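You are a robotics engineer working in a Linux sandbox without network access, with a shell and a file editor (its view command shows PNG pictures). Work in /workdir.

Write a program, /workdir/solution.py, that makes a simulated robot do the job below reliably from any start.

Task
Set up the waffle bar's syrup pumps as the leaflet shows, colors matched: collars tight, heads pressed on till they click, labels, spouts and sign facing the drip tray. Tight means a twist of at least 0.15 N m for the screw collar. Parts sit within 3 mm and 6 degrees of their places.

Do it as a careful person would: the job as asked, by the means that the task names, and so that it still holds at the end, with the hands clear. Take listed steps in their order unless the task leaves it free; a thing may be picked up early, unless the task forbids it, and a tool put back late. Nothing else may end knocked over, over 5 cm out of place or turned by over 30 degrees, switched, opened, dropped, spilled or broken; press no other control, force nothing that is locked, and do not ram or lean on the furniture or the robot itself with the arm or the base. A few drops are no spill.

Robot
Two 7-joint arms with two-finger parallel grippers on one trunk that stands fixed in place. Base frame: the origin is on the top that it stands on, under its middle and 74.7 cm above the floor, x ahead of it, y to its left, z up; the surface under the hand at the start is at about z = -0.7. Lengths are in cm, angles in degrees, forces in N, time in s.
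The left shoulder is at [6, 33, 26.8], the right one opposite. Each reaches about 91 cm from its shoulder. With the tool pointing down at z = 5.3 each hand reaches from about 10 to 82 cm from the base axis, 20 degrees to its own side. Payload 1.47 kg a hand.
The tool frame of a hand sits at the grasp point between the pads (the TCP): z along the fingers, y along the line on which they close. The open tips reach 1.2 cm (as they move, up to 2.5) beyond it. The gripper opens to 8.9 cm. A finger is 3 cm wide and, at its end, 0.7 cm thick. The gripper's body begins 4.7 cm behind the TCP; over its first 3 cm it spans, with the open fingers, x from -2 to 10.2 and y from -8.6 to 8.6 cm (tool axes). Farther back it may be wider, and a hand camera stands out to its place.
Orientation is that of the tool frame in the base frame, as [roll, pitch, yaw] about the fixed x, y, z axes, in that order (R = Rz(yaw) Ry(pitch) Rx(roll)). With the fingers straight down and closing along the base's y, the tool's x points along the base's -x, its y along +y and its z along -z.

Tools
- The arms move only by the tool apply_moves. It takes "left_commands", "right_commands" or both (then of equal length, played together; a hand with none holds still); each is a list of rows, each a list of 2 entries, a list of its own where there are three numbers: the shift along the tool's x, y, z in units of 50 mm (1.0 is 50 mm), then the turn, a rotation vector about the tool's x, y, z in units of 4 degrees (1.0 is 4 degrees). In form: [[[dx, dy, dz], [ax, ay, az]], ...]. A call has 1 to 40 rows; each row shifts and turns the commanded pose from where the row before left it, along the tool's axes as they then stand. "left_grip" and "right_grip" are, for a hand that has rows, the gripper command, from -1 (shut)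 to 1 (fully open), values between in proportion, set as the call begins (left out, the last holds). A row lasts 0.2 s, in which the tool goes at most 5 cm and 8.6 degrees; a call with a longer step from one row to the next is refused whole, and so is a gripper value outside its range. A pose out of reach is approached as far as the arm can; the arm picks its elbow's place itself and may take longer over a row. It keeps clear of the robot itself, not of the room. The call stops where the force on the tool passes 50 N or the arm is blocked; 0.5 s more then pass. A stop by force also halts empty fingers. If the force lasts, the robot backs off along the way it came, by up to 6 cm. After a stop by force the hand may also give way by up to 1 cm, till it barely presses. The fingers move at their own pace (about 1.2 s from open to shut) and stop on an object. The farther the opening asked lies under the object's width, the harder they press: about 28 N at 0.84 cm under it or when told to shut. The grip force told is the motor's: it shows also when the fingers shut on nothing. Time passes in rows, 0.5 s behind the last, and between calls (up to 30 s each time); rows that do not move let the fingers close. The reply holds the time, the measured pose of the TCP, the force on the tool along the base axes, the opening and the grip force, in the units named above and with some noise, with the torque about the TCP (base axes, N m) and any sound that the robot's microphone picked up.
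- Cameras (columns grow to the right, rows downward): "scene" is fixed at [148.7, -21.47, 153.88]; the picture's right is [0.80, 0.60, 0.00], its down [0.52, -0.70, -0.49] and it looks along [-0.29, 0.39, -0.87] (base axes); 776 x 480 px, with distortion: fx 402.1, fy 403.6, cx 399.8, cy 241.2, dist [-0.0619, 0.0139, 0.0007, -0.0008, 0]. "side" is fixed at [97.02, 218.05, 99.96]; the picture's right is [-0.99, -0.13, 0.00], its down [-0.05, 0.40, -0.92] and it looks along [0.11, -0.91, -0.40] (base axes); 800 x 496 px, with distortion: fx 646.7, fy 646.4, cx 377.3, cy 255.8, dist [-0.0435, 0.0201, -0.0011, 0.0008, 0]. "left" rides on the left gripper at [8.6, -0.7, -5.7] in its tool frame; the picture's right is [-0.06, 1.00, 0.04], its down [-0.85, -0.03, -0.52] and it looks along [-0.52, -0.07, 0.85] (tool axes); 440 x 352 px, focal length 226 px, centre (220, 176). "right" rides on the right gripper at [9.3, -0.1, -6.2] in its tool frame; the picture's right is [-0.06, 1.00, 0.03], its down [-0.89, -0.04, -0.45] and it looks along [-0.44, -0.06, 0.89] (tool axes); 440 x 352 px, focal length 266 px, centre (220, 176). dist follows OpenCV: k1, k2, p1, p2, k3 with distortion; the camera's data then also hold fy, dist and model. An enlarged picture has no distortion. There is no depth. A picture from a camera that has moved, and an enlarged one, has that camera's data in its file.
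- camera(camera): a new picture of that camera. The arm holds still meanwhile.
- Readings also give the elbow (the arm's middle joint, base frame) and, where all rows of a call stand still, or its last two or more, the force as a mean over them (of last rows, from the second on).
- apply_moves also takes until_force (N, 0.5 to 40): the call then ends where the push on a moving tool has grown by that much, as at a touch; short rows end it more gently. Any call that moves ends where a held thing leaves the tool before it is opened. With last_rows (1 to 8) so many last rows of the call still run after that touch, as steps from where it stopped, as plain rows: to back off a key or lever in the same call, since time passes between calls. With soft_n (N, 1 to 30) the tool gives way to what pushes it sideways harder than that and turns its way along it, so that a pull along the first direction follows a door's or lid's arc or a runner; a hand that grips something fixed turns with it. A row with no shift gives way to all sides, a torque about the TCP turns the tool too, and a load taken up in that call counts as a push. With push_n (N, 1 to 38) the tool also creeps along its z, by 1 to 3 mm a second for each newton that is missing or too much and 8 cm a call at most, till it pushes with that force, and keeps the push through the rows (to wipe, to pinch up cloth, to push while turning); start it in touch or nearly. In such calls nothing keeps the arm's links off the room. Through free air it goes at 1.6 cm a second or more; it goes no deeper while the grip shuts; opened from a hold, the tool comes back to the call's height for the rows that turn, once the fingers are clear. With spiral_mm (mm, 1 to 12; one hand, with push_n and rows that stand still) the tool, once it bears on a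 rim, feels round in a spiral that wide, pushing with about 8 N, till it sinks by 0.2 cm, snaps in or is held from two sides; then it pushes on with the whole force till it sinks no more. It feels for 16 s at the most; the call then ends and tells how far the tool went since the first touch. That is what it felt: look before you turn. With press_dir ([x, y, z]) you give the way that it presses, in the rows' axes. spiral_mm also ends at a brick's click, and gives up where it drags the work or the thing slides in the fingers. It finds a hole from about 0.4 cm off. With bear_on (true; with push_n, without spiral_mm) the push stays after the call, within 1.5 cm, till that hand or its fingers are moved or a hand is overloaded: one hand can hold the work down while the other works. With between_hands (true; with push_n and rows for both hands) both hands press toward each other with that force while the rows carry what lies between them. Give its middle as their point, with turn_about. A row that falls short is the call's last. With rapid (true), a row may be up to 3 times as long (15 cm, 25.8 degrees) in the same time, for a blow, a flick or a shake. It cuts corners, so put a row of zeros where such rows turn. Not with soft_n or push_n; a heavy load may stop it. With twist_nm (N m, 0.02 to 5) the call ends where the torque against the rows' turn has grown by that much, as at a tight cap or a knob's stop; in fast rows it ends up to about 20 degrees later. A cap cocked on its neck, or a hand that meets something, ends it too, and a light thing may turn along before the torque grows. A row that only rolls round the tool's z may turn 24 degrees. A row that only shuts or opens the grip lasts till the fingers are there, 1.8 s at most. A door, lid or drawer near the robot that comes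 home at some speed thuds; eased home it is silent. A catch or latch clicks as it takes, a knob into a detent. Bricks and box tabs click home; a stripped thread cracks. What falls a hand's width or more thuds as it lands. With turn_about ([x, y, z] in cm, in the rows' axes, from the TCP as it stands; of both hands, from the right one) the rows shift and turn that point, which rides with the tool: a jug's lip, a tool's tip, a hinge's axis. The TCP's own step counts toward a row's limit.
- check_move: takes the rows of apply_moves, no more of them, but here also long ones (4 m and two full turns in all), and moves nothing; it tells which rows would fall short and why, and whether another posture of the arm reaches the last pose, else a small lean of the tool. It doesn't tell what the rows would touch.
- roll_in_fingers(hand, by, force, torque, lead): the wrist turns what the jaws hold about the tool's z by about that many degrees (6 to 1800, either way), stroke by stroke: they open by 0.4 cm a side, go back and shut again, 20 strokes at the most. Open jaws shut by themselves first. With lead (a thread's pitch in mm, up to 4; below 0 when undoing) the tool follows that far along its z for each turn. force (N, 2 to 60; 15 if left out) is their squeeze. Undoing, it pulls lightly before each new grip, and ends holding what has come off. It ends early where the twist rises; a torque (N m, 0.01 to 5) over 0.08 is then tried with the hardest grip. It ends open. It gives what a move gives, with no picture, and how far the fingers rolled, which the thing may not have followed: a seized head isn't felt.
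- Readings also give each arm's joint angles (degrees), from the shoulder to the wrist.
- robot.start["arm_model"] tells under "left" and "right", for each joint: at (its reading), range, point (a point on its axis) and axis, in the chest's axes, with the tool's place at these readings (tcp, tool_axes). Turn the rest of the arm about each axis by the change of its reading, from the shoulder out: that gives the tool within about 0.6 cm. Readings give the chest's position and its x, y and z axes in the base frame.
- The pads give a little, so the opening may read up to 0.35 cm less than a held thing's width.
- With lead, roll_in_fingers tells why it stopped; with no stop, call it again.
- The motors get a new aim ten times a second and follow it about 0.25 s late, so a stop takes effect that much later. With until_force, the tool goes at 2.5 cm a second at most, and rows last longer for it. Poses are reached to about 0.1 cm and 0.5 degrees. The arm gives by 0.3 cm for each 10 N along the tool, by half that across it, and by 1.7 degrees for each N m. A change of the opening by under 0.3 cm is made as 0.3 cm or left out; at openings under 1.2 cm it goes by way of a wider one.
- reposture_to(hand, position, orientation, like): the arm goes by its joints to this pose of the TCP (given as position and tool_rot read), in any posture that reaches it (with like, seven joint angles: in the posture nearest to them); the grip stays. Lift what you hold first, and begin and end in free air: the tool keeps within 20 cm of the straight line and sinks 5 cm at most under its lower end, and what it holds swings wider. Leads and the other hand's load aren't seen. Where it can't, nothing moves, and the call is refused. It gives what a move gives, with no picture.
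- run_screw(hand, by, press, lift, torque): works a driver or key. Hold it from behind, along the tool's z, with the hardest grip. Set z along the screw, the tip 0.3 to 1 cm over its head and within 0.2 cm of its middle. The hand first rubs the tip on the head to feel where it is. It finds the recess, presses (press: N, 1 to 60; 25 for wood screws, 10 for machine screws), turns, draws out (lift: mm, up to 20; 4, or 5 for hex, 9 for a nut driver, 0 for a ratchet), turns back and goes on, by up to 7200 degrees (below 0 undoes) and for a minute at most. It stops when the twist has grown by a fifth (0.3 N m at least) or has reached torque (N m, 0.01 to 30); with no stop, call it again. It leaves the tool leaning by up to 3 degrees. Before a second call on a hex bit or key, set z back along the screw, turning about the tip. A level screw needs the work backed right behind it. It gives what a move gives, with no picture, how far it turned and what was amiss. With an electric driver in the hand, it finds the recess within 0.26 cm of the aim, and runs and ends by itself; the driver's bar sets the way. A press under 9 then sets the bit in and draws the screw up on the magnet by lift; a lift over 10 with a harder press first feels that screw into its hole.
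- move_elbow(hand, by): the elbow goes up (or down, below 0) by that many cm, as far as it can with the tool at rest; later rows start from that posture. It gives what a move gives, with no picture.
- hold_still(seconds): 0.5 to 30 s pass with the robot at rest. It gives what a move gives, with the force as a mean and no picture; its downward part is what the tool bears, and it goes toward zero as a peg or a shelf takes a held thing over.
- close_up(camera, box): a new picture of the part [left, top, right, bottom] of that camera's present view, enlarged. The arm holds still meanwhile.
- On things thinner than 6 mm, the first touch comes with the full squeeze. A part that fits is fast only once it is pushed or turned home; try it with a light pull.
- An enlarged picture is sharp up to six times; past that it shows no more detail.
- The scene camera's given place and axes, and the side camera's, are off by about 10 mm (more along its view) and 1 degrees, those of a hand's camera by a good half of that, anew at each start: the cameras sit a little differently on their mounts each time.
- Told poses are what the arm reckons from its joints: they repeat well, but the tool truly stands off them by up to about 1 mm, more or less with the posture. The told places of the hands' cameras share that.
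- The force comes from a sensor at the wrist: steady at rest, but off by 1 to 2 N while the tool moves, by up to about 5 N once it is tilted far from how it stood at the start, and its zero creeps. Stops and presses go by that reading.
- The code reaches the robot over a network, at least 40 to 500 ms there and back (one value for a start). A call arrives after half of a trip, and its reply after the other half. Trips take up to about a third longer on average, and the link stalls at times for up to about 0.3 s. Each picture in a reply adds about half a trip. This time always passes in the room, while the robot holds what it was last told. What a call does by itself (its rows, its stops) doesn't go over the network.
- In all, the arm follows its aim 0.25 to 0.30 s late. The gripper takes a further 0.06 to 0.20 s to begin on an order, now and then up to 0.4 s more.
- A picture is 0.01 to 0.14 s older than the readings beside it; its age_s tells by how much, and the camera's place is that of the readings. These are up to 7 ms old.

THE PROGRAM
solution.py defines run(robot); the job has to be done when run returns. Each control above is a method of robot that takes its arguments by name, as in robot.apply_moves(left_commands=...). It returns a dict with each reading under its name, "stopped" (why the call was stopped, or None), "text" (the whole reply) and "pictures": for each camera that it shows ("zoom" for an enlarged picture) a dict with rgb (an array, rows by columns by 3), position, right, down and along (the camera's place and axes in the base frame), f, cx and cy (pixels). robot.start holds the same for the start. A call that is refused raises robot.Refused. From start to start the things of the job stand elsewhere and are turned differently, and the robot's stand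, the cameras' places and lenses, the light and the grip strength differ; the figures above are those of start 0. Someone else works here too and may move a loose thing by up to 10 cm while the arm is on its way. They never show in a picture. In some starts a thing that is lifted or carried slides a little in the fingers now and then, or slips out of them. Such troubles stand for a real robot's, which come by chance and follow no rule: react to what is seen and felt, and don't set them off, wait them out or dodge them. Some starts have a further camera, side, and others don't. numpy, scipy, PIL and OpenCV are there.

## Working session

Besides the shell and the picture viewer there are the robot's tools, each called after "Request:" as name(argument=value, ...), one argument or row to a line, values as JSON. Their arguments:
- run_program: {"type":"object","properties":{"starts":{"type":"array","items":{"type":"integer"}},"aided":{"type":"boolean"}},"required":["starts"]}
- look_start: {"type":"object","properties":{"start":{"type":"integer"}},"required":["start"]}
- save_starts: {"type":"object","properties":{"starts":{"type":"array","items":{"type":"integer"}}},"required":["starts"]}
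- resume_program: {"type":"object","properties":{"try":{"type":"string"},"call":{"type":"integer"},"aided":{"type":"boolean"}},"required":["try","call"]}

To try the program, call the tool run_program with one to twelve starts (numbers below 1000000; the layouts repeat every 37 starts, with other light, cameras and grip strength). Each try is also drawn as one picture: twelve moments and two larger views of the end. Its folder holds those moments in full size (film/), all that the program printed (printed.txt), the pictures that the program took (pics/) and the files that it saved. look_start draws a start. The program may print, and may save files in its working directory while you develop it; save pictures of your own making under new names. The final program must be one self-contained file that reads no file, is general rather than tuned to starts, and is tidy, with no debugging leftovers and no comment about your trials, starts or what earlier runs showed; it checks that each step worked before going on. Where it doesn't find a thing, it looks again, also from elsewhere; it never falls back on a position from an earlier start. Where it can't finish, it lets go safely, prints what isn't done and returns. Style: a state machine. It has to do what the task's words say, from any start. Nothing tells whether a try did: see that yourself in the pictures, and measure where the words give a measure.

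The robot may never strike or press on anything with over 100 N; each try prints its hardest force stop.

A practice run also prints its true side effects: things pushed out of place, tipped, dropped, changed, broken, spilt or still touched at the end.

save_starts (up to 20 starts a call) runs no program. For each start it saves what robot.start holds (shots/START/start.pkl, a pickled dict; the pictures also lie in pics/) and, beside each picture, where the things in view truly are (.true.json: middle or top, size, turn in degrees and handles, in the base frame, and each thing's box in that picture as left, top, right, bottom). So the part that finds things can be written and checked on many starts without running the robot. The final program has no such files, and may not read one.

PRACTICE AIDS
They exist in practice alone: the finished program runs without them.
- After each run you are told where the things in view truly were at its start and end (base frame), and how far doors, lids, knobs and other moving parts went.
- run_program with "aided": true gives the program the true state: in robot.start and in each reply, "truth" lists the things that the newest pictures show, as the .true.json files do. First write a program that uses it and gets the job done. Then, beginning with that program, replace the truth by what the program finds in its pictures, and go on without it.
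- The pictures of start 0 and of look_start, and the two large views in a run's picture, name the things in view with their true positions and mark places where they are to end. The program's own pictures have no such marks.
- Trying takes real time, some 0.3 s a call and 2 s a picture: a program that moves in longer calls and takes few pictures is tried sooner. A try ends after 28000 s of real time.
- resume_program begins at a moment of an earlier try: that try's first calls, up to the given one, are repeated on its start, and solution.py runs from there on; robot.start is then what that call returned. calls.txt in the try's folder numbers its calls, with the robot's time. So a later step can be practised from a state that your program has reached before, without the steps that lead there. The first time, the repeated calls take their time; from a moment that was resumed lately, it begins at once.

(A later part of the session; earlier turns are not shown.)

Request:
run_program(
  starts=[111,112,113,115,116,117,118,120],
  aided=true,
)

```text
start 111: the program ran to its end; ended at 1655 s after 794 calls; force stops 0; side effects: none; picture: runs/023_start111/film.png
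truly, at the start (base frame, cm): maple syrup crock middle [33.7, -31.9, 3.8], turned -36.0 degrees; blueberry syrup crock middle [58.5, -36.6, 3.8], turned -59.0 degrees; strawberry syrup crock middle [52.7, -19.5, 4.6], turned 95.0 degrees; pump barrel middle [32.1, 38.9, 0.9], turned 45.0 degrees; pump barrel middle [34.2, 32.3, 1.1], turned 25.0 degrees; pump barrel middle [44.7, 40.8, 1.1], turned 18.0 degrees; long drip tray middle [63.6, -17.1, 1.0], turned 95.0 degrees; drip grate middle [61.2, 11.8, 0.8], turned 95.0 degrees; waffle bar sign middle [43.8, -27.2, 5.5], turned -85.0 degrees; screw collar middle [68.4, 14.1, 0.9], turned 134.0 degrees; screw collar middle [42.4, 33.3, 0.9], turned 91.0 degrees; screw collar middle [49.1, 47.8, 0.9], turned 50.0 degrees; orange pump head middle [56.1, 39.6, 1.3], turned -94.0 degrees; blue pump head middle [42.7, 47.3, 1.3], turned 109.0 degrees; red pump head middle [64.6, 41.5, 1.3], turned 103.0 degrees; syrup bar leaflet middle [20.1, 0.0, 12.5], turned 100.0 degrees
truly, at the end (base frame, cm): maple syrup crock middle [42.5, -4.4, 5.8], turned 95.0 degrees; blueberry syrup crock middle [41.8, 4.1, 5.8], turned 95.0 degrees; strawberry syrup crock middle [41.1, 12.7, 5.8], turned 95.0 degrees; pump barrel middle [41.0, 12.7, 8.8], turned -12.0 degrees; pump barrel middle [42.6, -4.4, 8.8], turned -66.0 degrees; pump barrel middle [41.9, 4.1, 8.8], turned 165.0 degrees; long drip tray middle [49.5, 4.8, 1.7], turned 95.0 degrees; drip grate middle [49.5, 4.7, 2.7], turned 94.0 degrees; waffle bar sign middle [43.8, -27.2, 5.5], turned -85.0 degrees; screw collar middle [41.1, 12.7, 10.2], turned -132.0 degrees; screw collar middle [42.5, -4.4, 10.2], turned 52.0 degrees; screw collar middle [41.8, 4.1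, 10.2], turned -116.0 degrees; orange pump head middle [44.6, -4.2, 13.7], turned 95.0 degrees; blue pump head middle [43.9, 4.2, 13.7], turned 95.0 degrees; red pump head middle [43.0, 12.9, 13.7], turned 95.0 degrees
grate: the part does not sit right
grate: the part does not sit right
orange pump's barrel: the fingers met something
orange pump's barrel: the fingers met something
orange pump's barrel: the fingers met something
orange pump's barrel: the fingers did not get the part
sign: the part's front can't be seen
sign: the part's front can't be seen
sign: the part's front can't be seen
sign: the part's front can't be seen
sign: the part's front can't be seen
sign: the part's front can't be seen
sign: the part's front can't be seen
sign: the part's front can't be seen
sign: the part's front can't be seen
Not done: sign.
mem 252 calls 794 pics 263 real 2396s cpu 224s

start 112: the program ran to its end; ended at 1797 s after 806 calls; force stops 1, the hardest at 86 N; side effects: none; picture: runs/023_start112/film.png
truly, at the start (base frame, cm): maple syrup crock middle [25.5, -30.8, 3.6], turned -7.0 degrees; blueberry syrup crock middle [60.3, -49.7, 3.6], turned 115.0 degrees; strawberry syrup crock middle [30.9, -44.5, 4.1], turned -162.0 degrees; pump barrel middle [36.8, 30.3, 0.7], turned 21.0 degrees; pump barrel middle [44.2, 27.6, 5.0], turned -23.0 degrees; pump barrel middle [41.4, 40.2, 0.2], turned 97.0 degrees; long drip tray middle [57.1, -30.3, 0.8], turned 84.0 degrees; drip grate middle [60.1, -1.4, 0.6], turned 84.0 degrees; waffle bar sign middle [35.8, -36.5, 5.3], turned -96.0 degrees; screw collar middle [50.3, 20.5, 0.7], turned 58.0 degrees; screw collar middle [58.6, 28.9, 0.7], turned 89.0 degrees; screw collar middle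 [54.6, 40.2, -0.1], turned -178.0 degrees; orange pump head middle [62.1, 21.7, 1.1], turned 2.0 degrees; blue pump head middle [66.6, 40.5, 0.3], turned -88.0 degrees; red pump head middle [64.9, -4.2, 1.1], turned -17.0 degrees; syrup bar leaflet middle [18.1, 2.6, 12.3], turned 88.0 degrees
truly, at the end (base frame, cm): maple syrup crock middle [38.7, -13.8, 5.6], turned 84.0 degrees; blueberry syrup crock middle [57.2, -13.8, 3.4], turned 72.0 degrees; strawberry syrup crock middle [40.5, 3.2, 5.6], turned 85.0 degrees; pump barrel middle [60.0, -14.8, 4.1], turned 112.0 degrees; pump barrel middle [38.7, -13.8, 8.6], turned 127.0 degrees; pump barrel middle [40.4, 3.3, 8.6], turned 94.0 degrees; long drip tray middle [47.3, -6.2, 1.5], turned -96.0 degrees; drip grate middle [47.2, -6.3, 2.5], turned 84.0 degrees; waffle bar sign middle [35.7, -36.5, 5.3], turned -96.0 degrees; screw collar middle [38.7, -13.8, 10.0], turned 18.0 degrees; screw collar middle [61.3, -15.1, 4.3], turned -130.0 degrees; screw collar middle [40.5, 3.2, 10.0], turned -47.0 degrees; orange pump head middle [40.7, -14.1, 13.5], turned 84.0 degrees; blue pump head middle [65.0, -16.2, 3.1], turned 74.0 degrees; red pump head middle [64.8, -4.2, 1.1], turned -17.0 degrees
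e now lies on the row's line, as far along as the tool got
blue pump's head: the right arm did not get there: stopped in row 4 (right hand): the force on the tool changed by as much as was asked; the commanded pose now lies on the row's line, as far along as the tool got
blue pump's head: the right arm did not get there: stopped in row 4 (right hand): the force on the tool changed by as much as was asked; the commanded pose now lies on the row's line, as far along as the tool got
blue pump's head: the right arm did not get there: stopped in row 4 (right hand): the force on the tool changed by as much as was asked; the commanded pose now lies on the row's line, as far along as the tool got
blue pump's head: the right arm did not get there: stopped in row 4 (right hand): the force on the tool changed by as much as was asked; the commanded pose now lies on the row's line, as far along as the tool got
blue pump's head: the right arm did not get there: stopped in row 4 (right hand): the force on the tool changed by as much as was asked; the commanded pose now lies on the row's line, as far along as the tool got
blue pump's head: the right arm did not get there: stopped in row 4 (right hand): the force on the tool changed by as much as was asked; the commanded pose now lies on the row's line, as far along as the tool got
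blue pump's head: the right arm did not get there: stopped in row 4 (right hand): the force on the tool changed by as much as was asked; the commanded pose now lies on the row's line, as far along as the tool got
blue pump's head: the right arm did not get there: stopped in row 4 (right hand): the force on the tool changed by as much as was asked; the commanded pose now lies on the row's line, as far along as the tool got
blue pump's head: the right arm did not get there: stopped in row 4 (right hand): the force on the tool changed by as much as was asked; the commanded pose now lies on the row's line, as far along as the tool got
blue pump's head: the right arm did not get there: stopped in row 4 (right hand): the force on the tool changed by as much as was asked; the commanded pose now lies on the row's line, as far along as the tool got
blue pump's head: the right arm did not get there: stopped in row 4 (right hand): the force on the tool changed by as much as was asked; the commanded pose now lies on the row's line, as far along as the tool got
Not done: blue pump's head, red pump's head, sign.
mem 251 calls 806 pics 230 real 3162s cpu 278s

start 113: the program ran to its end; ended at 1162 s after 531 calls; force stops 0; side effects: none; picture: runs/023_start113/film.png
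truly, at the start (base frame, cm): maple syrup crock middle [35.9, -11.2, 4.9], turned 106.0 degrees; blueberry syrup crock middle [29.1, -27.7, 4.1], turned 21.0 degrees; strawberry syrup crock middle [46.6, -33.5, 4.1], turned -90.0 degrees; pump barrel middle [68.4, 38.6, 0.9], turned -89.0 degrees; pump barrel middle [40.8, 44.7, 1.5], turned 165.0 degrees; pump barrel middle [43.8, 56.9, 0.7], turned 54.0 degrees; long drip tray middle [60.7, -14.9, 1.3], turned 92.0 degrees; drip grate middle [59.7, 14.1, 1.1], turned 92.0 degrees; waffle bar sign middle [40.4, -24.0, 5.8], turned 92.0 degrees; screw collar middle [65.3, 30.7, 1.2], turned -117.0 degrees; screw collar middle [43.5, 37.5, 1.2], turned -149.0 degrees; screw collar middle [35.4, 36.3, 1.2], turned 132.0 degrees; orange pump head middle [57.8, 42.3, 1.6], turned -113.0 degrees; blue pump head middle [34.2, 52.2, 1.6], turned -147.0 degrees; red pump head middle [57.8, 33.7, 1.6], turned 67.0 degrees; syrup bar leaflet middle [19.6, 4.7, 12.9], turned 91.0 degrees
truly, at the end (base frame, cm): maple syrup crock middle [40.2, -1.0, 6.1], turned 93.0 degrees; blueberry syrup crock middle [39.9, 7.5, 6.1], turned 92.0 degrees; strawberry syrup crock middle [39.6, 16.0, 6.1], turned 92.0 degrees; pump barrel middle [39.9, 7.6, 9.1], turned 134.0 degrees; pump barrel middle [40.2, -1.1, 9.1], turned 129.0 degrees; pump barrel middle [39.6, 16.0, 9.1], turned 146.0 degrees; long drip tray middle [47.8, 7.7, 2.0], turned -88.0 degrees; drip grate middle [47.8, 7.7, 3.0], turned -88.0 degrees; waffle bar sign middle [40.4, -24.0, 5.8], turned 92.0 degrees; screw collar middle [39.9, 7.5, 10.5], turned -135.0 degrees; screw collar middle [40.2, -1.0, 10.5], turned 143.0 degrees; screw collar middle [35.4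, 36.3, 1.2], turned 132.0 degrees; orange pump head middle [57.8, 42.3, 1.6], turned -113.0 degrees; blue pump head middle [34.2, 52.2, 1.6], turned -147.0 degrees; red pump head middle [57.8, 33.7, 1.6], turned 67.0 degrees; folded orange t-shirt middle [31.4, 54.5, -13.9]
tray: the part slipped out of the fingers
grate: the part slipped out of the fingers
grate: the part slipped out of the fingers
red pump's collar: there is no way to grasp the part
red pump's collar: there is no way to grasp the part
red pump's collar: there is no way to grasp the part
red pump's collar: there is no way to grasp the part
red pump's collar: there is no way to grasp the part
red pump's collar: there is no way to grasp the part
red pump's collar: there is no way to grasp the part
red pump's collar: there is no way to grasp the part
red pump's collar: there is no way to grasp the part
Not done: red pump's collar, orange pump's head, blue pump's head, red pump's head, sign.
mem 250 calls 531 pics 183 real 1715s cpu 213s

start 115: the program ran to its end; ended at 1722 s after 739 calls; force stops 0; side effects: none; picture: runs/023_start115/film.png
truly, at the start (base frame, cm): maple syrup crock middle [30.3, -36.2, 4.3], turned -106.0 degrees; blueberry syrup crock middle [28.8, -23.6, 3.9], turned -105.0 degrees; strawberry syrup crock middle [39.0, -17.7, 4.7], turned -82.0 degrees; pump barrel middle [32.7, 27.0, 0.5], turned 78.0 degrees; pump barrel middle [60.6, 35.6, 1.3], turned -97.0 degrees; pump barrel middle [66.2, 31.9, 1.3], turned -27.0 degrees; long drip tray middle [60.4, -24.4, 1.1], turned 84.0 degrees; drip grate middle [63.4, 4.4, 0.9], turned 84.0 degrees; waffle bar sign middle [39.1, -30.7, 5.6], turned -96.0 degrees; screw collar middle [71.3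, 20.1, 1.0], turned -157.0 degrees; screw collar middle [42.6, 41.7, 1.0], turned -128.0 degrees; screw collar middle [58.7, 48.0, 0.2], turned -150.0 degrees; orange pump head middle [60.0, 22.9, 1.4], turned -93.0 degrees; blue pump head middle [53.3, 37.8, 1.4], turned -30.0 degrees; red pump head middle [73.1, 27.7, 1.4], turned 21.0 degrees; syrup caddy middle [47.1, 3.9, 2.1], turned 84.0 degrees
truly, at the end (base frame, cm): maple syrup crock middle [42.2, -8.1, 5.9], turned 84.0 degrees; blueberry syrup crock middle [43.0, 0.3, 5.9], turned 84.0 degrees; strawberry syrup crock middle [43.9, 8.8, 5.9], turned 84.0 degrees; pump barrel middle [43.9, 8.8, 8.9], turned -177.0 degrees; pump barrel middle [42.1, -8.1, 8.9], turned 2.0 degrees; pump barrel middle [43.1, 0.3, 8.9], turned -47.0 degrees; long drip tray middle [50.9, -0.5, 1.8], turned -96.0 degrees; drip grate middle [51.0, -0.6, 2.8], turned 84.0 degrees; waffle bar sign middle [44.7, 17.0, 7.0], turned 84.0 degrees; screw collar middle [43.0, 0.3, 10.3], turned -27.0 degrees; screw collar middle [42.2, -8.1, 10.3], turned 87.0 degrees; screw collar middle [43.9, 8.8, 10.3], turned -168.0 degrees; orange pump head middle [44.1, -8.4, 13.8], turned 84.0 degrees; blue pump head middle [45.1, 0.1, 13.8], turned 84.0 degrees; red pump head middle [45.9, 8.6, 13.8], turned 84.0 degrees
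blue pump's barrel: the fingers did not get the part
red pump's barrel: the left arm has no free way
orange pump's collar: the part is not where it was
blue pump's collar: the part is not where it was
blue pump's collar: the part is not where it was
blue pump's collar: the part is not where it was
red pump's collar: the part is not where it was
red pump's collar: the part is not where it was
sign: the part's front can't be seen
sign: the part's front can't be seen
sign: the part's front can't be seen
The syrup pumps are set up.
mem 252 calls 739 pics 240 real 2616s cpu 252s

start 116: the program ran to its end; ended at 1903 s after 716 calls; force stops 1, the hardest at 60 N; side effects: none; picture: runs/023_start116/film.png
truly, at the start (base frame, cm): maple syrup crock middle [38.9, -21.0, 4.4], turned -9.0 degrees; blueberry syrup crock middle [43.6, -45.6, 3.6], turned 101.0 degrees; strawberry syrup crock middle [32.7, -33.6, 4.0], turned -173.0 degrees; pump barrel middle [34.7, 29.6, 0.4], turned -170.0 degrees; pump barrel middle [38.6, 42.6, 0.4], turned 150.0 degrees; pump barrel middle [62.6, 37.3, 1.0], turned -51.0 degrees; long drip tray middle [61.5, -26.6, 0.8], turned 89.0 degrees; drip grate middle [62.1, 2.4, 0.6], turned 89.0 degrees; waffle bar sign middle [40.8, -34.6, 5.3], turned -91.0 degrees; screw collar middle [68.4, 0.9, 0.7], turned -87.0 degrees; screw collar middle [47.0, 23.8, 0.7], turned 117.0 degrees; screw collar middle [56.9, 45.3, -0.1], turned 147.0 degrees; orange pump head middle [56.7, 37.5, 1.1], turned -35.0 degrees; blue pump head middle [46.8, 44.3, 0.3], turned -68.0 degrees; red pump head middle [61.3, 22.6, 1.1], turned 90.0 degrees; syrup caddy middle [45.9, 0.5, 1.8], turned 89.0 degrees
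truly, at the end (base frame, cm): maple syrup crock middle [41.9, -11.8, 5.6], turned 89.0 degrees; blueberry syrup crock middle [42.1, -3.3, 5.6], turned 89.0 degrees; strawberry syrup crock middle [42.3, 5.2, 5.6], turned 89.0 degrees; pump barrel middle [42.3, 5.3, 8.6], turned -119.0 degrees; pump barrel middle [42.2, -3.3, 8.6], turned -45.0 degrees; pump barrel middle [42.0, -11.7, 8.6], turned -21.0 degrees; long drip tray middle [49.9, -3.5, 1.5], turned -92.0 degrees; drip grate middle [49.9, -3.6, 2.5], turned -92.0 degrees; waffle bar sign middle [40.8, -34.7, 5.3], turned -91.0 degrees; screw collar middle [42.1, -3.3, 10.0], turned 85.0 degrees; screw collar middle [41.9, -11.8, 10.0], turned -42.0 degrees; screw collar middle [42.3, 5.2, 10.0], turned -33.0 degrees; orange pump head middle [44.0, -11.8, 13.5], turned 89.0 degrees; blue pump head middle [44.2, -3.3, 13.5], turned 89.0 degrees; red pump head middle [44.3, 5.2, 13.5], turned 89.0 degrees
grate: the part does not sit right
orange pump's collar: the part is not where it was
sign: the part's front can't be seen
sign: the part's front can't be seen
sign: the part's front can't be seen
sign: the part's front can't be seen
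sign: the part's front can't be seen
sign: the part's front can't be seen
sign: the part's front can't be seen
sign: the part's front can't be seen
sign: the part's front can't be seen
Not done: sign.
mem 249 calls 716 pics 248 real 2663s cpu 199s

start 117: the program ran to its end; ended at 1632 s after 767 calls; force stops 1, the hardest at 50 N; side effects: none; picture: runs/023_start117/film.png
truly, at the start (base frame, cm): maple syrup crock middle [28.0, -33.4, 3.9], turned -19.0 degrees; blueberry syrup crock middle [44.4, -46.6, 3.9], turned -95.0 degrees; strawberry syrup crock middle [35.9, -45.6, 4.3], turned 33.0 degrees; pump barrel middle [37.2, 33.0, 0.4], turned 147.0 degrees; pump barrel middle [60.7, 38.0, 1.0], turned 36.0 degrees; pump barrel middle [68.6, 27.5, 1.2], turned 16.0 degrees; long drip tray middle [60.3, -29.7, 1.1], turned 85.0 degrees; drip grate middle [62.7, -0.8, 0.9], turned 85.0 degrees; waffle bar sign middle [39.2, -36.5, 5.6], turned -95.0 degrees; screw collar middle [70.9, 19.1, 1.0], turned 27.0 degrees; screw collar middle [50.0, 22.9, 1.0], turned 133.0 degrees; screw collar middle [54.2, 36.2, 1.0], turned 116.0 degrees; orange pump head middle [49.6, 43.5, 0.6], turned -93.0 degrees; blue pump head middle [69.2, 8.7, 1.4], turned -164.0 degrees; red pump head middle [60.3, 25.7, 1.4], turned 32.0 degrees; syrup bar leaflet middle [25.1, 3.6, 12.6], turned 86.0 degrees
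truly, at the end (base frame, cm): maple syrup crock middle [41.7, -13.8, 5.9], turned 85.0 degrees; blueberry syrup crock middle [42.4, -5.3, 5.9], turned 85.0 degrees; strawberry syrup crock middle [43.0, 3.1, 5.9], turned 85.0 degrees; pump barrel middle [43.1, 3.2, 8.9], turned 102.0 degrees; pump barrel middle [42.4, -5.4, 8.9], turned -66.0 degrees; pump barrel middle [41.7, -13.8, 8.9], turned -26.0 degrees; long drip tray middle [50.2, -5.8, 1.8], turned -95.0 degrees; drip grate middle [50.2, -5.8, 2.8], turned -94.0 degrees; waffle bar sign middle [39.2, -36.6, 5.6], turned -95.0 degrees; screw collar middle [43.0, 3.1, 10.3], turned -137.0 degrees; screw collar middle [42.4, -5.3, 10.3], turned 131.0 degrees; screw collar middle [41.7, -13.8, 10.3], turned 120.0 degrees; orange pump head middle [43.7, -14.0, 13.8], turned 86.0 degrees; blue pump head middle [44.4, -5.5, 13.8], turned 86.0 degrees; red pump head middle [45.1, 3.0, 13.8], turned 85.0 degrees
orange pump's crock: the part is not where it was
orange pump's barrel: the fingers met something
red pump's collar: the part is not where it was
sign: the part's front can't be seen
sign: the part's front can't be seen
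sign: the part's front can't be seen
sign: the part's front can't be seen
sign: the part's front can't be seen
sign: the part is not where it was
sign: the part's front can't be seen
sign: the part's front can't be seen
sign: the part's front can't be seen
Not done: sign.
mem 251 calls 767 pics 263 real 2494s cpu 225s

start 118: the program ran to its end; ended at 1521 s after 677 calls; force stops 1, the hardest at 65 N; side effects: none; picture: runs/023_start118/film.png
truly, at the start (base frame, cm): maple syrup crock middle [35.1, -19.1, 4.9], turned -24.0 degrees; blueberry syrup crock middle [32.4, -35.9, 4.1], turned -7.0 degrees; strawberry syrup crock middle [48.6, -20.0, 4.9], turned 88.0 degrees; pump barrel middle [26.7, 33.2, 0.7], turned -155.0 degrees; pump barrel middle [38.3, 49.3, 1.1], turned 129.0 degrees; pump barrel middle [57.2, 51.1, 0.6], turned -70.0 degrees; long drip tray middle [59.7, -18.8, 1.3], turned 88.0 degrees; drip grate middle [60.5, 10.2, 1.1], turned 88.0 degrees; waffle bar sign middle [38.9, -26.7, 5.8], turned -92.0 degrees; screw collar middle [64.9, 42.6, 1.2], turned -107.0 degrees; screw collar middle [61.4, 50.1, 0.4], turned -67.0 degrees; screw collar middle [48.4, 50.4, 0.8], turned 158.0 degrees; orange pump head middle [52.6, 35.9, 1.6], turned 123.0 degrees; blue pump head middle [66.4, 4.0, 1.6], turned -9.0 degrees; red pump head middle [50.6, 42.9, 1.6], turned 119.0 degrees; syrup bar leaflet middle [19.5, -2.3, 12.8], turned 91.0 degrees
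truly, at the end (base frame, cm): maple syrup crock middle [40.2, -3.9, 6.1], turned 88.0 degrees; blueberry syrup crock middle [40.4, 4.6, 6.1], turned 89.0 degrees; strawberry syrup crock middle [40.7, 13.1, 6.1], turned 88.0 degrees; pump barrel middle [40.7, 13.1, 9.1], turned -110.0 degrees; pump barrel middle [40.3, -3.9, 9.1], turned -31.0 degrees; pump barrel middle [40.5, 4.7, 9.1], turned -39.0 degrees; long drip tray middle [48.2, 4.5, 2.0], turned 89.0 degrees; drip grate middle [48.3, 4.4, 3.0], turned 89.0 degrees; waffle bar sign middle [38.9, -26.7, 5.8], turned -92.0 degrees; screw collar middle [40.2, -3.9, 10.4], turned 89.0 degrees; screw collar middle [40.7, 13.1, 10.4], turned 46.0 degrees; screw collar middle [40.4, 4.6, 10.4], turned -42.0 degrees; orange pump head middle [42.3, -4.0, 14.0], turned 89.0 degrees; blue pump head middle [42.5, 4.6, 14.0], turned 89.0 degrees; red pump head middle [42.7, 13.1, 14.0], turned 88.0 degrees; folded orange t-shirt middle [36.9, 53.4, -14.0]
red pump's barrel: the fingers met something
sign: the part's front can't be seen
sign: the part's front can't be seen
sign: the part's front can't be seen
sign: the part's front can't be seen
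sign: the part's front can't be seen
sign: the part's front can't be seen
sign: the part's front can't be seen
sign: the part's front can't be seen
sign: the part's front can't be seen
Not done: sign.
mem 251 calls 677 pics 229 real 2218s cpu 173s

start 120: the program ran to its end; ended at 1573 s after 703 calls; force stops 2, the hardest at 52 N; side effects: none; picture: runs/023_start120/film.png
truly, at the start (base frame, cm): maple syrup crock middle [66.1, -20.9, 4.6], turned -168.0 degrees; blueberry syrup crock middle [25.4, -35.9, 3.8], turned 24.0 degrees; strawberry syrup crock middle [46.5, -29.8, 4.6], turned 84.0 degrees; pump barrel middle [42.0, 19.9, 5.2], turned -32.0 degrees; pump barrel middle [61.7, 40.4, 0.4], turned 12.0 degrees; pump barrel middle [55.6, 37.4, 1.1], turned -79.0 degrees; long drip tray middle [57.6, -29.4, 1.0], turned 84.0 degrees; drip grate middle [60.6, -0.6, 0.8], turned 84.0 degrees; waffle bar sign middle [36.4, -35.8, 5.5], turned -96.0 degrees; screw collar middle [52.8, 19.7, 0.9], turned -24.0 degrees; screw collar middle [38.0, 26.8, 0.9], turned 114.0 degrees; screw collar middle [50.5, 27.1, 0.9], turned -43.0 degrees; orange pump head middle [41.8, 44.0, 0.6], turned 95.0 degrees; blue pump head middle [63.0, 30.0, 1.4], turned 20.0 degrees; red pump head middle [66.8, 15.6, 1.4], turned 176.0 degrees; syrup bar leaflet middle [20.9, 1.1, 12.6], turned 84.0 degrees
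truly, at the end (base frame, cm): maple syrup crock middle [39.3, -13.0, 5.8], turned 84.0 degrees; blueberry syrup crock middle [40.2, -4.7, 5.8], turned 84.0 degrees; strawberry syrup crock middle [41.0, 3.8, 5.8], turned 84.0 degrees; pump barrel middle [39.3, -13.0, 8.8], turned -53.0 degrees; pump barrel middle [41.0, 3.8, 8.8], turned -80.0 degrees; pump barrel middle [40.2, -4.7, 8.8], turned -33.0 degrees; long drip tray middle [48.1, -5.4, 1.7], turned 84.0 degrees; drip grate middle [48.1, -5.5, 2.7], turned 84.0 degrees; waffle bar sign middle [36.4, -35.8, 5.5], turned -96.0 degrees; screw collar middle [41.0, 3.8, 10.2], turned -64.0 degrees; screw collar middle [40.2, -4.7, 10.2], turned -159.0 degrees; screw collar middle [39.3, -13.0, 10.2], turned 25.0 degrees; orange pump head middle [41.3, -13.2, 13.7], turned 84.0 degrees; blue pump head middle [42.2, -4.9, 13.7], turned 85.0 degrees; red pump head middle [43.0, 3.6, 13.7], turned 84.0 degrees
orange pump's head: the head does not click
sign: the part's front can't be seen
sign: the part's front can't be seen
sign: the part's front can't be seen
sign: the part's front can't be seen
sign: the part's front can't be seen
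sign: the part's front can't be seen
sign: the part's front can't be seen
sign: the part's front can't be seen
sign: the part's front can't be seen
Not done: sign.
mem 251 calls 703 pics 237 real 2434s cpu 171s
```

```bash
cd /workdir
python dev/sum.py '023_*' 60 | grep -v "front can't" | cut -c1-200
```

```text
# 023_start111 Not done: sign. mem 252 calls 794 pics 263 real 2396s cpu 224s
    87 grate:  SLID 0.4 (0.79, 0.95) vs grasp [-0.86 -0.    0.19] [-0.1  0.2 -0.6] ERR[ 0.02  0.85 -0.18] tilt 0.1/0 yaw 95.0
    104 grate/check:  the part does not sit right
    120 grate:  SLID 0.45 (0.76, 0.29) vs grasp [-0.03 -0.02  0.43] [-0.1  0.1 -0.3] ERR[-0.04 -0.96 -0.18] tilt 1.9/2 yaw -86.0
    137 grate/check:  the part does not sit right
    153 grate:  SLID 0.47 (0.76, 0.65) vs grasp [-0.55  0.02  0.41] [-0.  -0.2 -0.7] ERR[ 0.08 -0.18 -0.25] tilt 1.5/1 yaw -85.0
    187 orange crock:  SLID 0.25 (0.45, 0.37) vs grasp [0.1  0.   0.32] [ 0.  -2.7  0.5] ERR[-0.   -0.05 -0.09] tilt 2.6/0 yaw -36.0
    195 orange crock: spiral
    221 blue crock:  SLID 0.2 (0.42, 0.21) vs grasp [-0.04  0.    0.15] [-0.  -1.1 -0.1] ERR[-0.1  -0.03  0.07] tilt 1.0/0 yaw -59.0
    254 red crock:  SLID 0.18 (0.4, 0.26) vs grasp [-0.12  0.    0.23] [-0.  -0.7  0.1] ERR[-0.04 -0.17 -0.07] tilt 0.7/0 yaw 95.0
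    262 red crock: spiral
    286 orange barrel/pick:  the fingers met something
    305 orange barrel/pick:  the fingers met something
    324 orange barrel/pick:  the fingers met something
    380 red barrel:  SLID 0.2 (0.45, 0.18) vs grasp [ 0.08 -0.04  0.31] [-0.  -0.6  1.6] ERR[-0.05 -0.09  0.09] tilt 73.6/74 yaw 44.0
    414 orange barrel/pick:  the fingers did not get the part
    436 orange barrel:  SLID 0.22 (0.39, 0.5) vs grasp [-0.4  -0.03  0.14] [-0.   0.1 -0.6] ERR[-0.22  0.24 -0.08] tilt 74.4/74 yaw 52.0
# 023_start112 Not done: blue pump's head, red pump's head, sign. mem 251 calls 806 pics 230 real 3162s cpu 278s
    58 tray:  SLID 0.45 (0.67, 0.97) vs grasp [0.54 0.01 0.36] [-0.   1.6  0.7] ERR[ 0.04  0.55 -0.07] tilt 1.4/1 yaw -96.0
    75 tray/check:  the part does not sit right
    88 tray/pick:  the fingers met something
    108 tray/pick: {'stopped': 'the held thing left the tool'}
    108 tray/pick:  the part slipped out of the fingers
    134 tray:  SLID 0.65 (0.8, 0.3) vs grasp [ 0.12  0.   -0.14] [ 0.  -0.8  1. ] ERR[ 0.02 -0.06 -0.06] tilt 0.9/0 yaw -95.0
    167 grate:  SLID 0.49 (0.68, 0.17) vs grasp [-0.03 -0.01  0.08] [-0.  -0.1 -0.1] ERR[-0.08 -0.2  -0.26] tilt 0.1/0 yaw 84.0
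    200 orange crock:  SLID 0.14 (0.52, 0.49) vs grasp [-0.14  0.   -0.21] [ 0.  -3.   0.1] ERR[-0.1  -0.11  0.09] tilt 3.1/0 yaw -7.0
    208 orange crock: spiral
    234 blue crock:  SLID 0.33 (0.54, 0.15) vs grasp [-0.04 -0.    0.07] [-0. -1. -0.] ERR[-0.03  0.08 -0.1 ] tilt 1.2/0 yaw 115.0
    242 blue crock: spiral
    301 orange barrel:  SLID 0.2 (0.28, 0.19) vs grasp [-0.14 -0.01  0.02] [ 0.1  1.5 -0.2] ERR[ 0.04  0.08 -0.06] tilt 1.5/1 yaw -23.0
    334 blue barrel:  SLID 0.18 (0.44, 1.24) vs grasp [-0.88 -0.03 -0.1 ] [ 0.   9.8 -0.7] ERR[-0.09  0.29 -0.4 ] tilt 64.4/74 yaw 21.0
    342 blue barrel: spiral
    342 blue barrel/insert:  the part does not go in
    355 blue barrel:  SLID 0.07 (0.46, 0.54) vs grasp [-0.33 -0.01 -0.2 ] [ 0.   9.1 -0.3] ERR[0.06 0.13 0.13] tilt 0.7/3 yaw 137.0
    357 blue barrel/carry_over: REFUSED 2.    3.  111.   55.   80. -123.] it found no way there; nothing moved
    359 blue barrel/carry_over: REFUSED 7.    1.  101.   54.   90. -112.] it found no way there; nothing moved
    361 blue barrel/carry_over: REFUSED 9.    2.  107.   54.   84. -118.] it found no way there; nothing moved
    361 blue barrel/carry_over:  the left arm has no free way
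    361 blue barrel: put_down
    385 red barrel:  SLID 0.14 (0.51, 0.18) vs grasp [-0.18 -0.02 -0.14] [-0.   1.8 -0.5] ERR[ 0.02  0.15 -0.04] tilt 79.4/81 yaw 98.0
    420 blue barrel:  SLID 0.29 (0.57, 0.79) vs grasp [-0.69 -0.    0.36] [ 0.   1.1 -0.1] ERR[-0.21  0.82 -0.08] tilt 80.1/81 yaw 23.0
    425 blue barrel:  SLID 0.28 (0.43, 0.51) vs grasp [-0.9  -0.03  0.66] [ 0.   2.7 -0.6] ERR[ 0.28  0.21 -0.98] tilt 1.7/1 yaw 160.0
    453 orange collar/pick:  the part is not where it was
    471 orange collar:  SLID 0.09 (0.49, 0.21) vs grasp [ 0.01  0.   -0.24] [ 0. -1.  0.] ERR[0.05 0.09 0.1 ] tilt 1.0/0 yaw 58.0
    505 blue collar/pick:  the part is not where it was
    517 blue collar/pick:  the part is not where it was
    535 blue collar:  SLID 0.09 (0.55, 0.21) vs grasp [-0.01  0.   -0.18] [ 0.  -1.1  0. ] ERR[-0.03  0.06  0.09] tilt 0.9/0 yaw 89.0
    570 red collar/pick:  the part is not where it was
    582 red collar/pick:  the part is not where it was
    600 red collar:  SLID 0.07 (0.5, 0.22) vs grasp [-0.05  0.   -0.23] [ 0.  -1.1  0. ] ERR[-0.04  0.09  0.05] tilt 1.0/0 yaw -178.0
    641 orange head:  SLID 0.2 (0.44, 0.16) vs grasp [-0.03 -0.01 -0.2 ] [ 0.   0.8 -0.6] ERR[-0.03  0.03 -0.02] tilt 0.9/0 yaw 2.0
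    680 blue head:  SLID 0.2 (0.43, 0.3) vs grasp [-0.12  0.   -0.3 ] [-0.   3.7  0.1] ERR[ 0.03  0.09 -0.05] tilt 3.7/0 yaw -88.0
    684 blue head:  SLID 0.09 (0.29, 0.23) vs grasp [-0.21  0.   -0.46] [-0.   6.3  0.2] ERR[ 0.13 -0.07 -0.06] tilt 2.7/1 yaw 89.0
    690 blue head: spiral
    708 blue head/check:  the part does not sit right
    727 blue head:  SLID 0.4 (0.5, 0.39) vs grasp [-0.02  0.   -0.02] [ 0.  -3.4 -0.2] ERR[-0.17 -0.   -0.28] tilt 3.6/1 yaw 84.0
    733 blue head: spiral
    733 blue head/insert:  the part does not go in
    733 blue head: put_down
    736 blue head/put_down:  the right arm did not get there: stopped in row 4 (right hand): the force on the tool cha
    736 blue head: put_down
    738 blue head/put_down:  the right arm did not get there: stopped in row 4 (right hand): the force on the tool cha
    738 blue head: put_down
    740 blue head/put_down:  the right arm did not get there: stopped in row 4 (right hand): the force on the tool cha
    740 blue head: put_down
    742 blue head/put_down:  the right arm did not get there: stopped in row 4 (right hand): the force on the tool cha
    742 blue head: put_down
    744 blue head/put_down:  the right arm did not get there: stopped in row 4 (right hand): the force on the tool cha
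    744 blue head: put_down
    746 blue head/put_down:  the right arm did not get there: stopped in row 5 (right hand): the force on the tool cha
    746 blue head: put_down
    748 blue head/put_down:  the right arm did not get there: stopped in row 4 (right hand): the force on the tool cha
    748 blue head: put_down
    750 blue head/put_down:  the right arm did not get there: stopped in row 4 (right hand): the force on the tool cha
    750 blue head: put_down
    752 blue head/put_down:  the right arm did not get there: stopped in row 4 (right hand): the force on the tool cha
    752 blue head: put_down
    754 blue head/put_down:  the right arm did not get there: stopped in row 4 (right hand): the force on the tool cha
# 023_start113 Not done: red pump's collar, orange pump's head, blue pump's head, red pump's head, sign. mem 250 calls 531 pics 183 real 1715s cpu 213s
    58 tray/pick: {'stopped': 'the held thing left the tool'}
    58 tray/pick:  the part slipped out of the fingers
    118 grate:  SLID 0.45 (0.79, 0.36) vs grasp [0.1  0.   0.29] [0.  0.2 0.1] ERR[-0.01  0.02 -0.28] tilt 0.1/0 yaw 92.0
    119 grate/carry_over: {'stopped': 'the held thing left the tool'}
    119 grate/carry_over:  the part slipped out of the fingers
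    144 grate/pick: {'stopped': 'the held thing left the tool'}
    144 grate/pick:  the part slipped out of the fingers
    170 grate:  SLID 0.43 (0.79, 0.32) vs grasp [-0.06 -0.02  0.28] [ 0.   0.1 -0.3] ERR[-0.04 -0.01 -0.31] tilt 0.0/0 yaw 92.0
    204 orange crock:  SLID 0.31 (0.42, 0.36) vs grasp [0.17 0.01 0.24] [ 0.  -3.2  0.5] ERR[-0.04 -0.04 -0.06] tilt 3.4/0 yaw 106.0
    212 orange crock: spiral
    271 red crock:  SLID 0.34 (0.44, 0.19) vs grasp [-0.01  0.01  0.14] [-0.  -1.1  0.2] ERR[0.04 0.07 0.03] tilt 1.1/0 yaw -90.0
    276 red crock:  SLID 0.24 (0.44, 0.57) vs grasp [0.01 0.01 0.71] [-0.  -1.2 -0.2] ERR[ 0.02 -0.   -0.01] tilt 0.1/1 yaw 92.0
    349 blue barrel:  SLID 0.25 (0.53, 0.55) vs grasp [ 0.19 -0.    0.06] [ 0.  -3.7  0.1] ERR[0.05 0.04 0.04] tilt 3.6/3 yaw 89.0
    482 red collar/plan:  there is no way to grasp the part
    488 red collar/plan:  there is no way to grasp the part
    494 red collar/plan:  there is no way to grasp the part
    500 red collar/plan:  there is no way to grasp the part
    506 red collar/plan:  there is no way to grasp the part
    512 red collar/plan:  there is no way to grasp the part
    518 red collar/plan:  there is no way to grasp the part
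    524 red collar/plan:  there is no way to grasp the part
    530 red collar/plan:  there is no way to grasp the part
# 023_start115 The syrup pumps are set up. mem 252 calls 739 pics 240 real 2616s cpu 252s
    86 grate:  SLID 0.35 (0.77, 0.23) vs grasp [ 0.16 -0.01  0.04] [-0.  -0.  -0.3] ERR[ 0.08 -0.01 -0.17] tilt 0.1/0 yaw 84.0
    94 grate: spiral
    158 blue crock:  SLID 0.38 (0.48, 0.29) vs grasp [ 0.04 -0.01 -0.16] [-0.  -1.9 -0. ] ERR[ 0.07 -0.03  0.15] tilt 1.9/0 yaw 84.0
    166 blue crock: spiral
    192 red crock:  SLID 0.34 (0.46, 0.21) vs grasp [-0.07 -0.    0.  ] [-0.  -1.1 -0.4] ERR[ 0.01 -0.03  0.07] tilt 1.0/0 yaw -82.0
    200 red crock: spiral
    234 orange barrel:  SLID 0.38 (0.49, 0.17) vs grasp [ 0.03 -0.03  0.34] [-0.   1.   0.9] ERR[0.07 0.08 0.05] tilt 1.3/1 yaw 3.0
    265 blue barrel/pick:  the fingers did not get the part
    285 blue barrel:  SLID 0.39 (0.52, 0.24) vs grasp [-0.05 -0.03 -0.  ] [-0.   1.4  1. ] ERR[-0.02  0.    0.1 ] tilt 82.9/82 yaw -29.0
    322 red barrel/carry_over: REFUSED 2.    2.  121.   64.   95. -137.] it found no way there; nothing moved
    324 red barrel/carry_over: REFUSED 7.    3.  122.   64.   92. -141.] it found no way there; nothing moved
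    326 red barrel/carry_over: REFUSED 8.    1.  119.   65.   98. -131.] it found no way there; nothing moved
    326 red barrel/carry_over:  the left arm has no free way
    362 orange collar/pick:  the part is not where it was
    414 blue collar/pick:  the part is not where it was
    426 blue collar/pick:  the part is not where it was
    438 blue collar/pick:  the part is not where it was
    450 red collar/pick:  the part is not where it was
    462 red collar/pick:  the part is not where it was
    480 red collar:  SLID 0.05 (0.61, 0.18) vs grasp [ 0.01  0.   -0.2 ] [ 0.  -1.3  0.1] ERR[0.01 0.13 0.06] tilt 1.3/0 yaw -150.0
    519 blue collar:  SLID 0.12 (0.61, 0.16) vs grasp [ 0.02  0.   -0.13] [ 0.  -1.2  0. ] ERR[0.07 0.15 0.07] tilt 1.3/0 yaw -157.0
    559 orange head:  SLID 0.38 (0.55, 0.55) vs grasp [ 0.1  -0.01 -0.46] [-0.   3.2 -0.1] ERR[0.3  0.02 0.25] tilt 3.1/0 yaw -93.0
    567 orange head: spiral
    600 blue head:  SLID 0.45 (0.59, 0.17) vs grasp [ 0.11  0.   -0.18] [ 0.  -1.8  0.1] ERR[-0.01 -0.03 -0.02] tilt 1.6/0 yaw -30.0
    638 red head:  SLID 0.24 (0.55, 0.24) vs grasp [-0.12 -0.01 -0.13] [-0.   1.6  0.5] ERR[0.01 0.14 0.01] tilt 1.5/0 yaw 21.0
# 023_start116 Not done: sign. mem 249 calls 716 pics 248 real 2663s cpu 199s
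    92 grate:  SLID 0.39 (0.81, 0.9) vs grasp [-0.89  0.    0.17] [-0.   0.4 -0.2] ERR[-0.04  0.99 -0.21] tilt 0.2/0 yaw 89.0
    109 grate/check:  the part does not sit right
    130 grate:  SLID 0.66 (0.79, 1.0) vs grasp [ 0.8  -0.01  0.46] [-0.1 -0.6 -0.7] ERR[ 0.07  0.1  -0.2 ] tilt 0.7/1 yaw 89.0
    163 orange crock:  SLID 0.26 (0.44, 0.22) vs grasp [-0.04 -0.   -0.01] [-0.  -1.2  0.1] ERR[0.02 0.1  0.1 ] tilt 1.3/0 yaw -9.0
    229 red crock:  SLID 0.28 (0.44, 0.32) vs grasp [ 0.1  -0.01 -0.  ] [ 0.  -2.6  0.8] ERR[-0.01  0.08  0.23] tilt 9.5/12 yaw -174.0
    237 red crock: spiral
    332 red barrel:  SLID 0.24 (0.58, 0.16) vs grasp [-0.02  0.02 -0.11] [0.  1.3 0.5] ERR[-0.1   0.06  0.03] tilt 86.9/88 yaw -180.0
    360 orange collar/pick:  the part is not where it was
# 023_start117 Not done: sign. mem 251 calls 767 pics 263 real 2494s cpu 225s
    64 tray:  SLID 0.35 (0.71, 0.64) vs grasp [0.02 0.01 0.57] [ 0.  0. -0.] ERR[-0.03  0.01 -0.07] tilt 0.1/2 yaw -95.0
    97 grate:  SLID 0.34 (0.74, 0.31) vs grasp [-0.03 -0.    0.23] [-0.  -0.3  0.1] ERR[ 0.03 -0.03 -0.29] tilt 0.3/0 yaw 85.0
    124 orange crock/pick:  the part is not where it was
    155 orange crock:  SLID 0.22 (0.43, 0.35) vs grasp [0.16 0.01 0.16] [ 0.  -3.2  0. ] ERR[-0.01  0.03  0.16] tilt 3.2/1 yaw 86.0
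    163 orange crock: spiral
    189 blue crock:  SLID 0.33 (0.45, 0.2) vs grasp [-0.04  0.    0.07] [-0.  -1.4 -0. ] ERR[-0.1  -0.01  0.06] tilt 1.2/0 yaw -95.0
    197 blue crock: spiral
    228 red crock:  SLID 0.24 (0.43, 0.53) vs grasp [0.08 0.   0.57] [-0. -2. -0.] ERR[-0.07  0.03 -0.08] tilt 1.9/0 yaw 86.0
    236 red crock: spiral
    260 orange barrel/pick:  the fingers met something
    280 orange barrel:  SLID 0.21 (0.43, 0.55) vs grasp [ 0.41  0.06 -0.37] [-0.   0.2  1.3] ERR[ 0.09 -0.4   0.31] tilt 81.0/81 yaw 15.0
    280 orange barrel: hand_over
    280 orange barrel: put_down
    310 orange barrel:  SLID 0.23 (0.36, 0.77) vs grasp [-0.59  0.01  0.37] [0.  0.1 0.2] ERR[ 0.09 -0.04 -0.68] tilt 0.3/1 yaw -14.0
    343 blue barrel:  SLID 0.37 (0.47, 0.15) vs grasp [-0.15  0.04 -0.09] [0.  1.  0.9] ERR[-0.09  0.02 -0.01] tilt 73.4/74 yaw 36.0
    376 red barrel:  SLID 0.35 (0.52, 0.16) vs grasp [-0.   -0.04 -0.06] [0.  0.3 1.4] ERR[-0.11 -0.03 -0.07] tilt 81.8/81 yaw 147.0
    484 red collar/pick:  the part is not where it was
    546 orange head:  SLID 0.29 (0.43, 0.61) vs grasp [-0.26 -0.   -0.09] [ 0.   6.3 -0.2] ERR[ 0.03  0.03 -0.24] tilt 6.3/0 yaw 86.0
    598 blue head/press: {'stopped': 'the force on the tool passed its limit at 50 N (the readings are from after the stop)', 'heard': 'snap'}
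    628 red head:  SLID 0.35 (0.5, 0.55) vs grasp [-0.48 -0.02  0.19] [0.  1.9 0.6] ERR[-0.41  0.07 -0.21] tilt 1.9/0 yaw 85.0
    634 red head: spiral
    730 sign/trace:  the part is not where it was
# 023_start118 Not done: sign. mem 251 calls 677 pics 229 real 2218s cpu 173s
    87 grate:  SLID 0.39 (0.77, 0.3) vs grasp [-0.02 -0.    0.21] [ 0.   0.1 -0.4] ERR[-0.04  0.07 -0.18] tilt 0.1/0 yaw 88.0
    121 orange crock:  SLID 0.26 (0.41, 0.17) vs grasp [-0.05  0.    0.17] [-0.  -1.1 -0.3] ERR[-0.03  0.1   0.01] tilt 1.2/0 yaw -24.0
    154 blue crock:  SLID 0.35 (0.49, 0.26) vs grasp [ 0.08  0.   -0.07] [ 0.  -2.1  0.4] ERR[0.05 0.08 0.12] tilt 2.1/0 yaw -7.0
    162 blue crock: spiral
    188 red crock:  SLID 0.28 (0.44, 0.24) vs grasp [-0.07 -0.    0.19] [ 0.  -1.   0.1] ERR[-0.03 -0.11  0.04] tilt 0.9/0 yaw 89.0
    196 red crock: spiral
    225 orange barrel/carry_over: REFUSED 6.    3.  115.   69.   90. -133.] it found no way there; nothing moved
    292 red barrel/pick:  the fingers met something
    545 red head:  SLID 0.48 (0.61, 0.17) vs grasp [ 0.12  0.01 -0.01] [ 0.  -1.3 -0.2] ERR[ 0.06 -0.03  0.  ] tilt 1.2/0 yaw 119.0
# 023_start120 Not done: sign. mem 251 calls 703 pics 237 real 2434s cpu 171s
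    53 tray:  SLID 0.45 (0.75, 0.67) vs grasp [-0.57  0.   -0.1 ] [-0.   0.5 -0.5] ERR[0.02 0.49 0.04] tilt 0.5/0 yaw 84.0
    61 tray: spiral
    95 grate: spiral
    154 blue crock:  SLID 0.32 (0.45, 0.76) vs grasp [ 0.17 -0.   -0.27] [-0.  -6.9 -0.1] ERR[ 0.09 -0.12  0.23] tilt 7.0/0 yaw 24.0
    162 blue crock: spiral
    188 red crock:  SLID 0.2 (0.39, 0.31) vs grasp [0.12 0.   0.11] [-0.  -3.   0.2] ERR[ 0.05 -0.1  -0.06] tilt 3.1/0 yaw 84.0
    196 red crock: spiral
    256 blue barrel:  SLID 0.38 (0.49, 0.28) vs grasp [-0.02  0.01 -0.12] [ 0.   2.  -0.4] ERR[-0.03 -0.02  0.08] tilt 81.8/80 yaw -79.0
    264 blue barrel: spiral
    296 red barrel:  SLID 0.28 (0.43, 0.21) vs grasp [-0.05 -0.04  0.11] [-0.   1.   1.3] ERR[-0.07  0.01  0.1 ] tilt 1.4/1 yaw -80.0
    452 orange head: hand_over
    455 orange head:  SLID 0.18 (0.39, 0.83) vs grasp [ 0.17 -0.    5.38] [ -45.1 -168.2    2.4] ERR[ 0.06 -0.46  0.19] tilt 95.5/91 yaw -180.0
    467 orange head:  SLID 0.18 (0.44, 0.79) vs grasp [0.16 0.01 0.31] [-0.  -5.5 -0.3] ERR[0.14 0.01 0.1 ] tilt 91.5/91 yaw -180.0
    474 orange head: spiral
    484 orange head/press:  the head does not click
    497 orange head/press: {'stopped': 'the force on the tool passed its limit at 50 N (the readings are from after the stop)', 'heard': 'snap'}
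    530 blue head:  SLID 0.35 (0.45, 0.6) vs grasp [-0.32 -0.01  0.01] [ 0.   5.3 -0.3] ERR[ 0.06  0.   -0.23] tilt 5.3/0 yaw 85.0
    572 red head:  SLID 0.41 (0.52, 0.26) vs grasp [-0.04 -0.02  0.  ] [ 0.  -2.7  0.4] ERR[-0.21  0.02 -0.16] tilt 2.7/0 yaw 84.0
```

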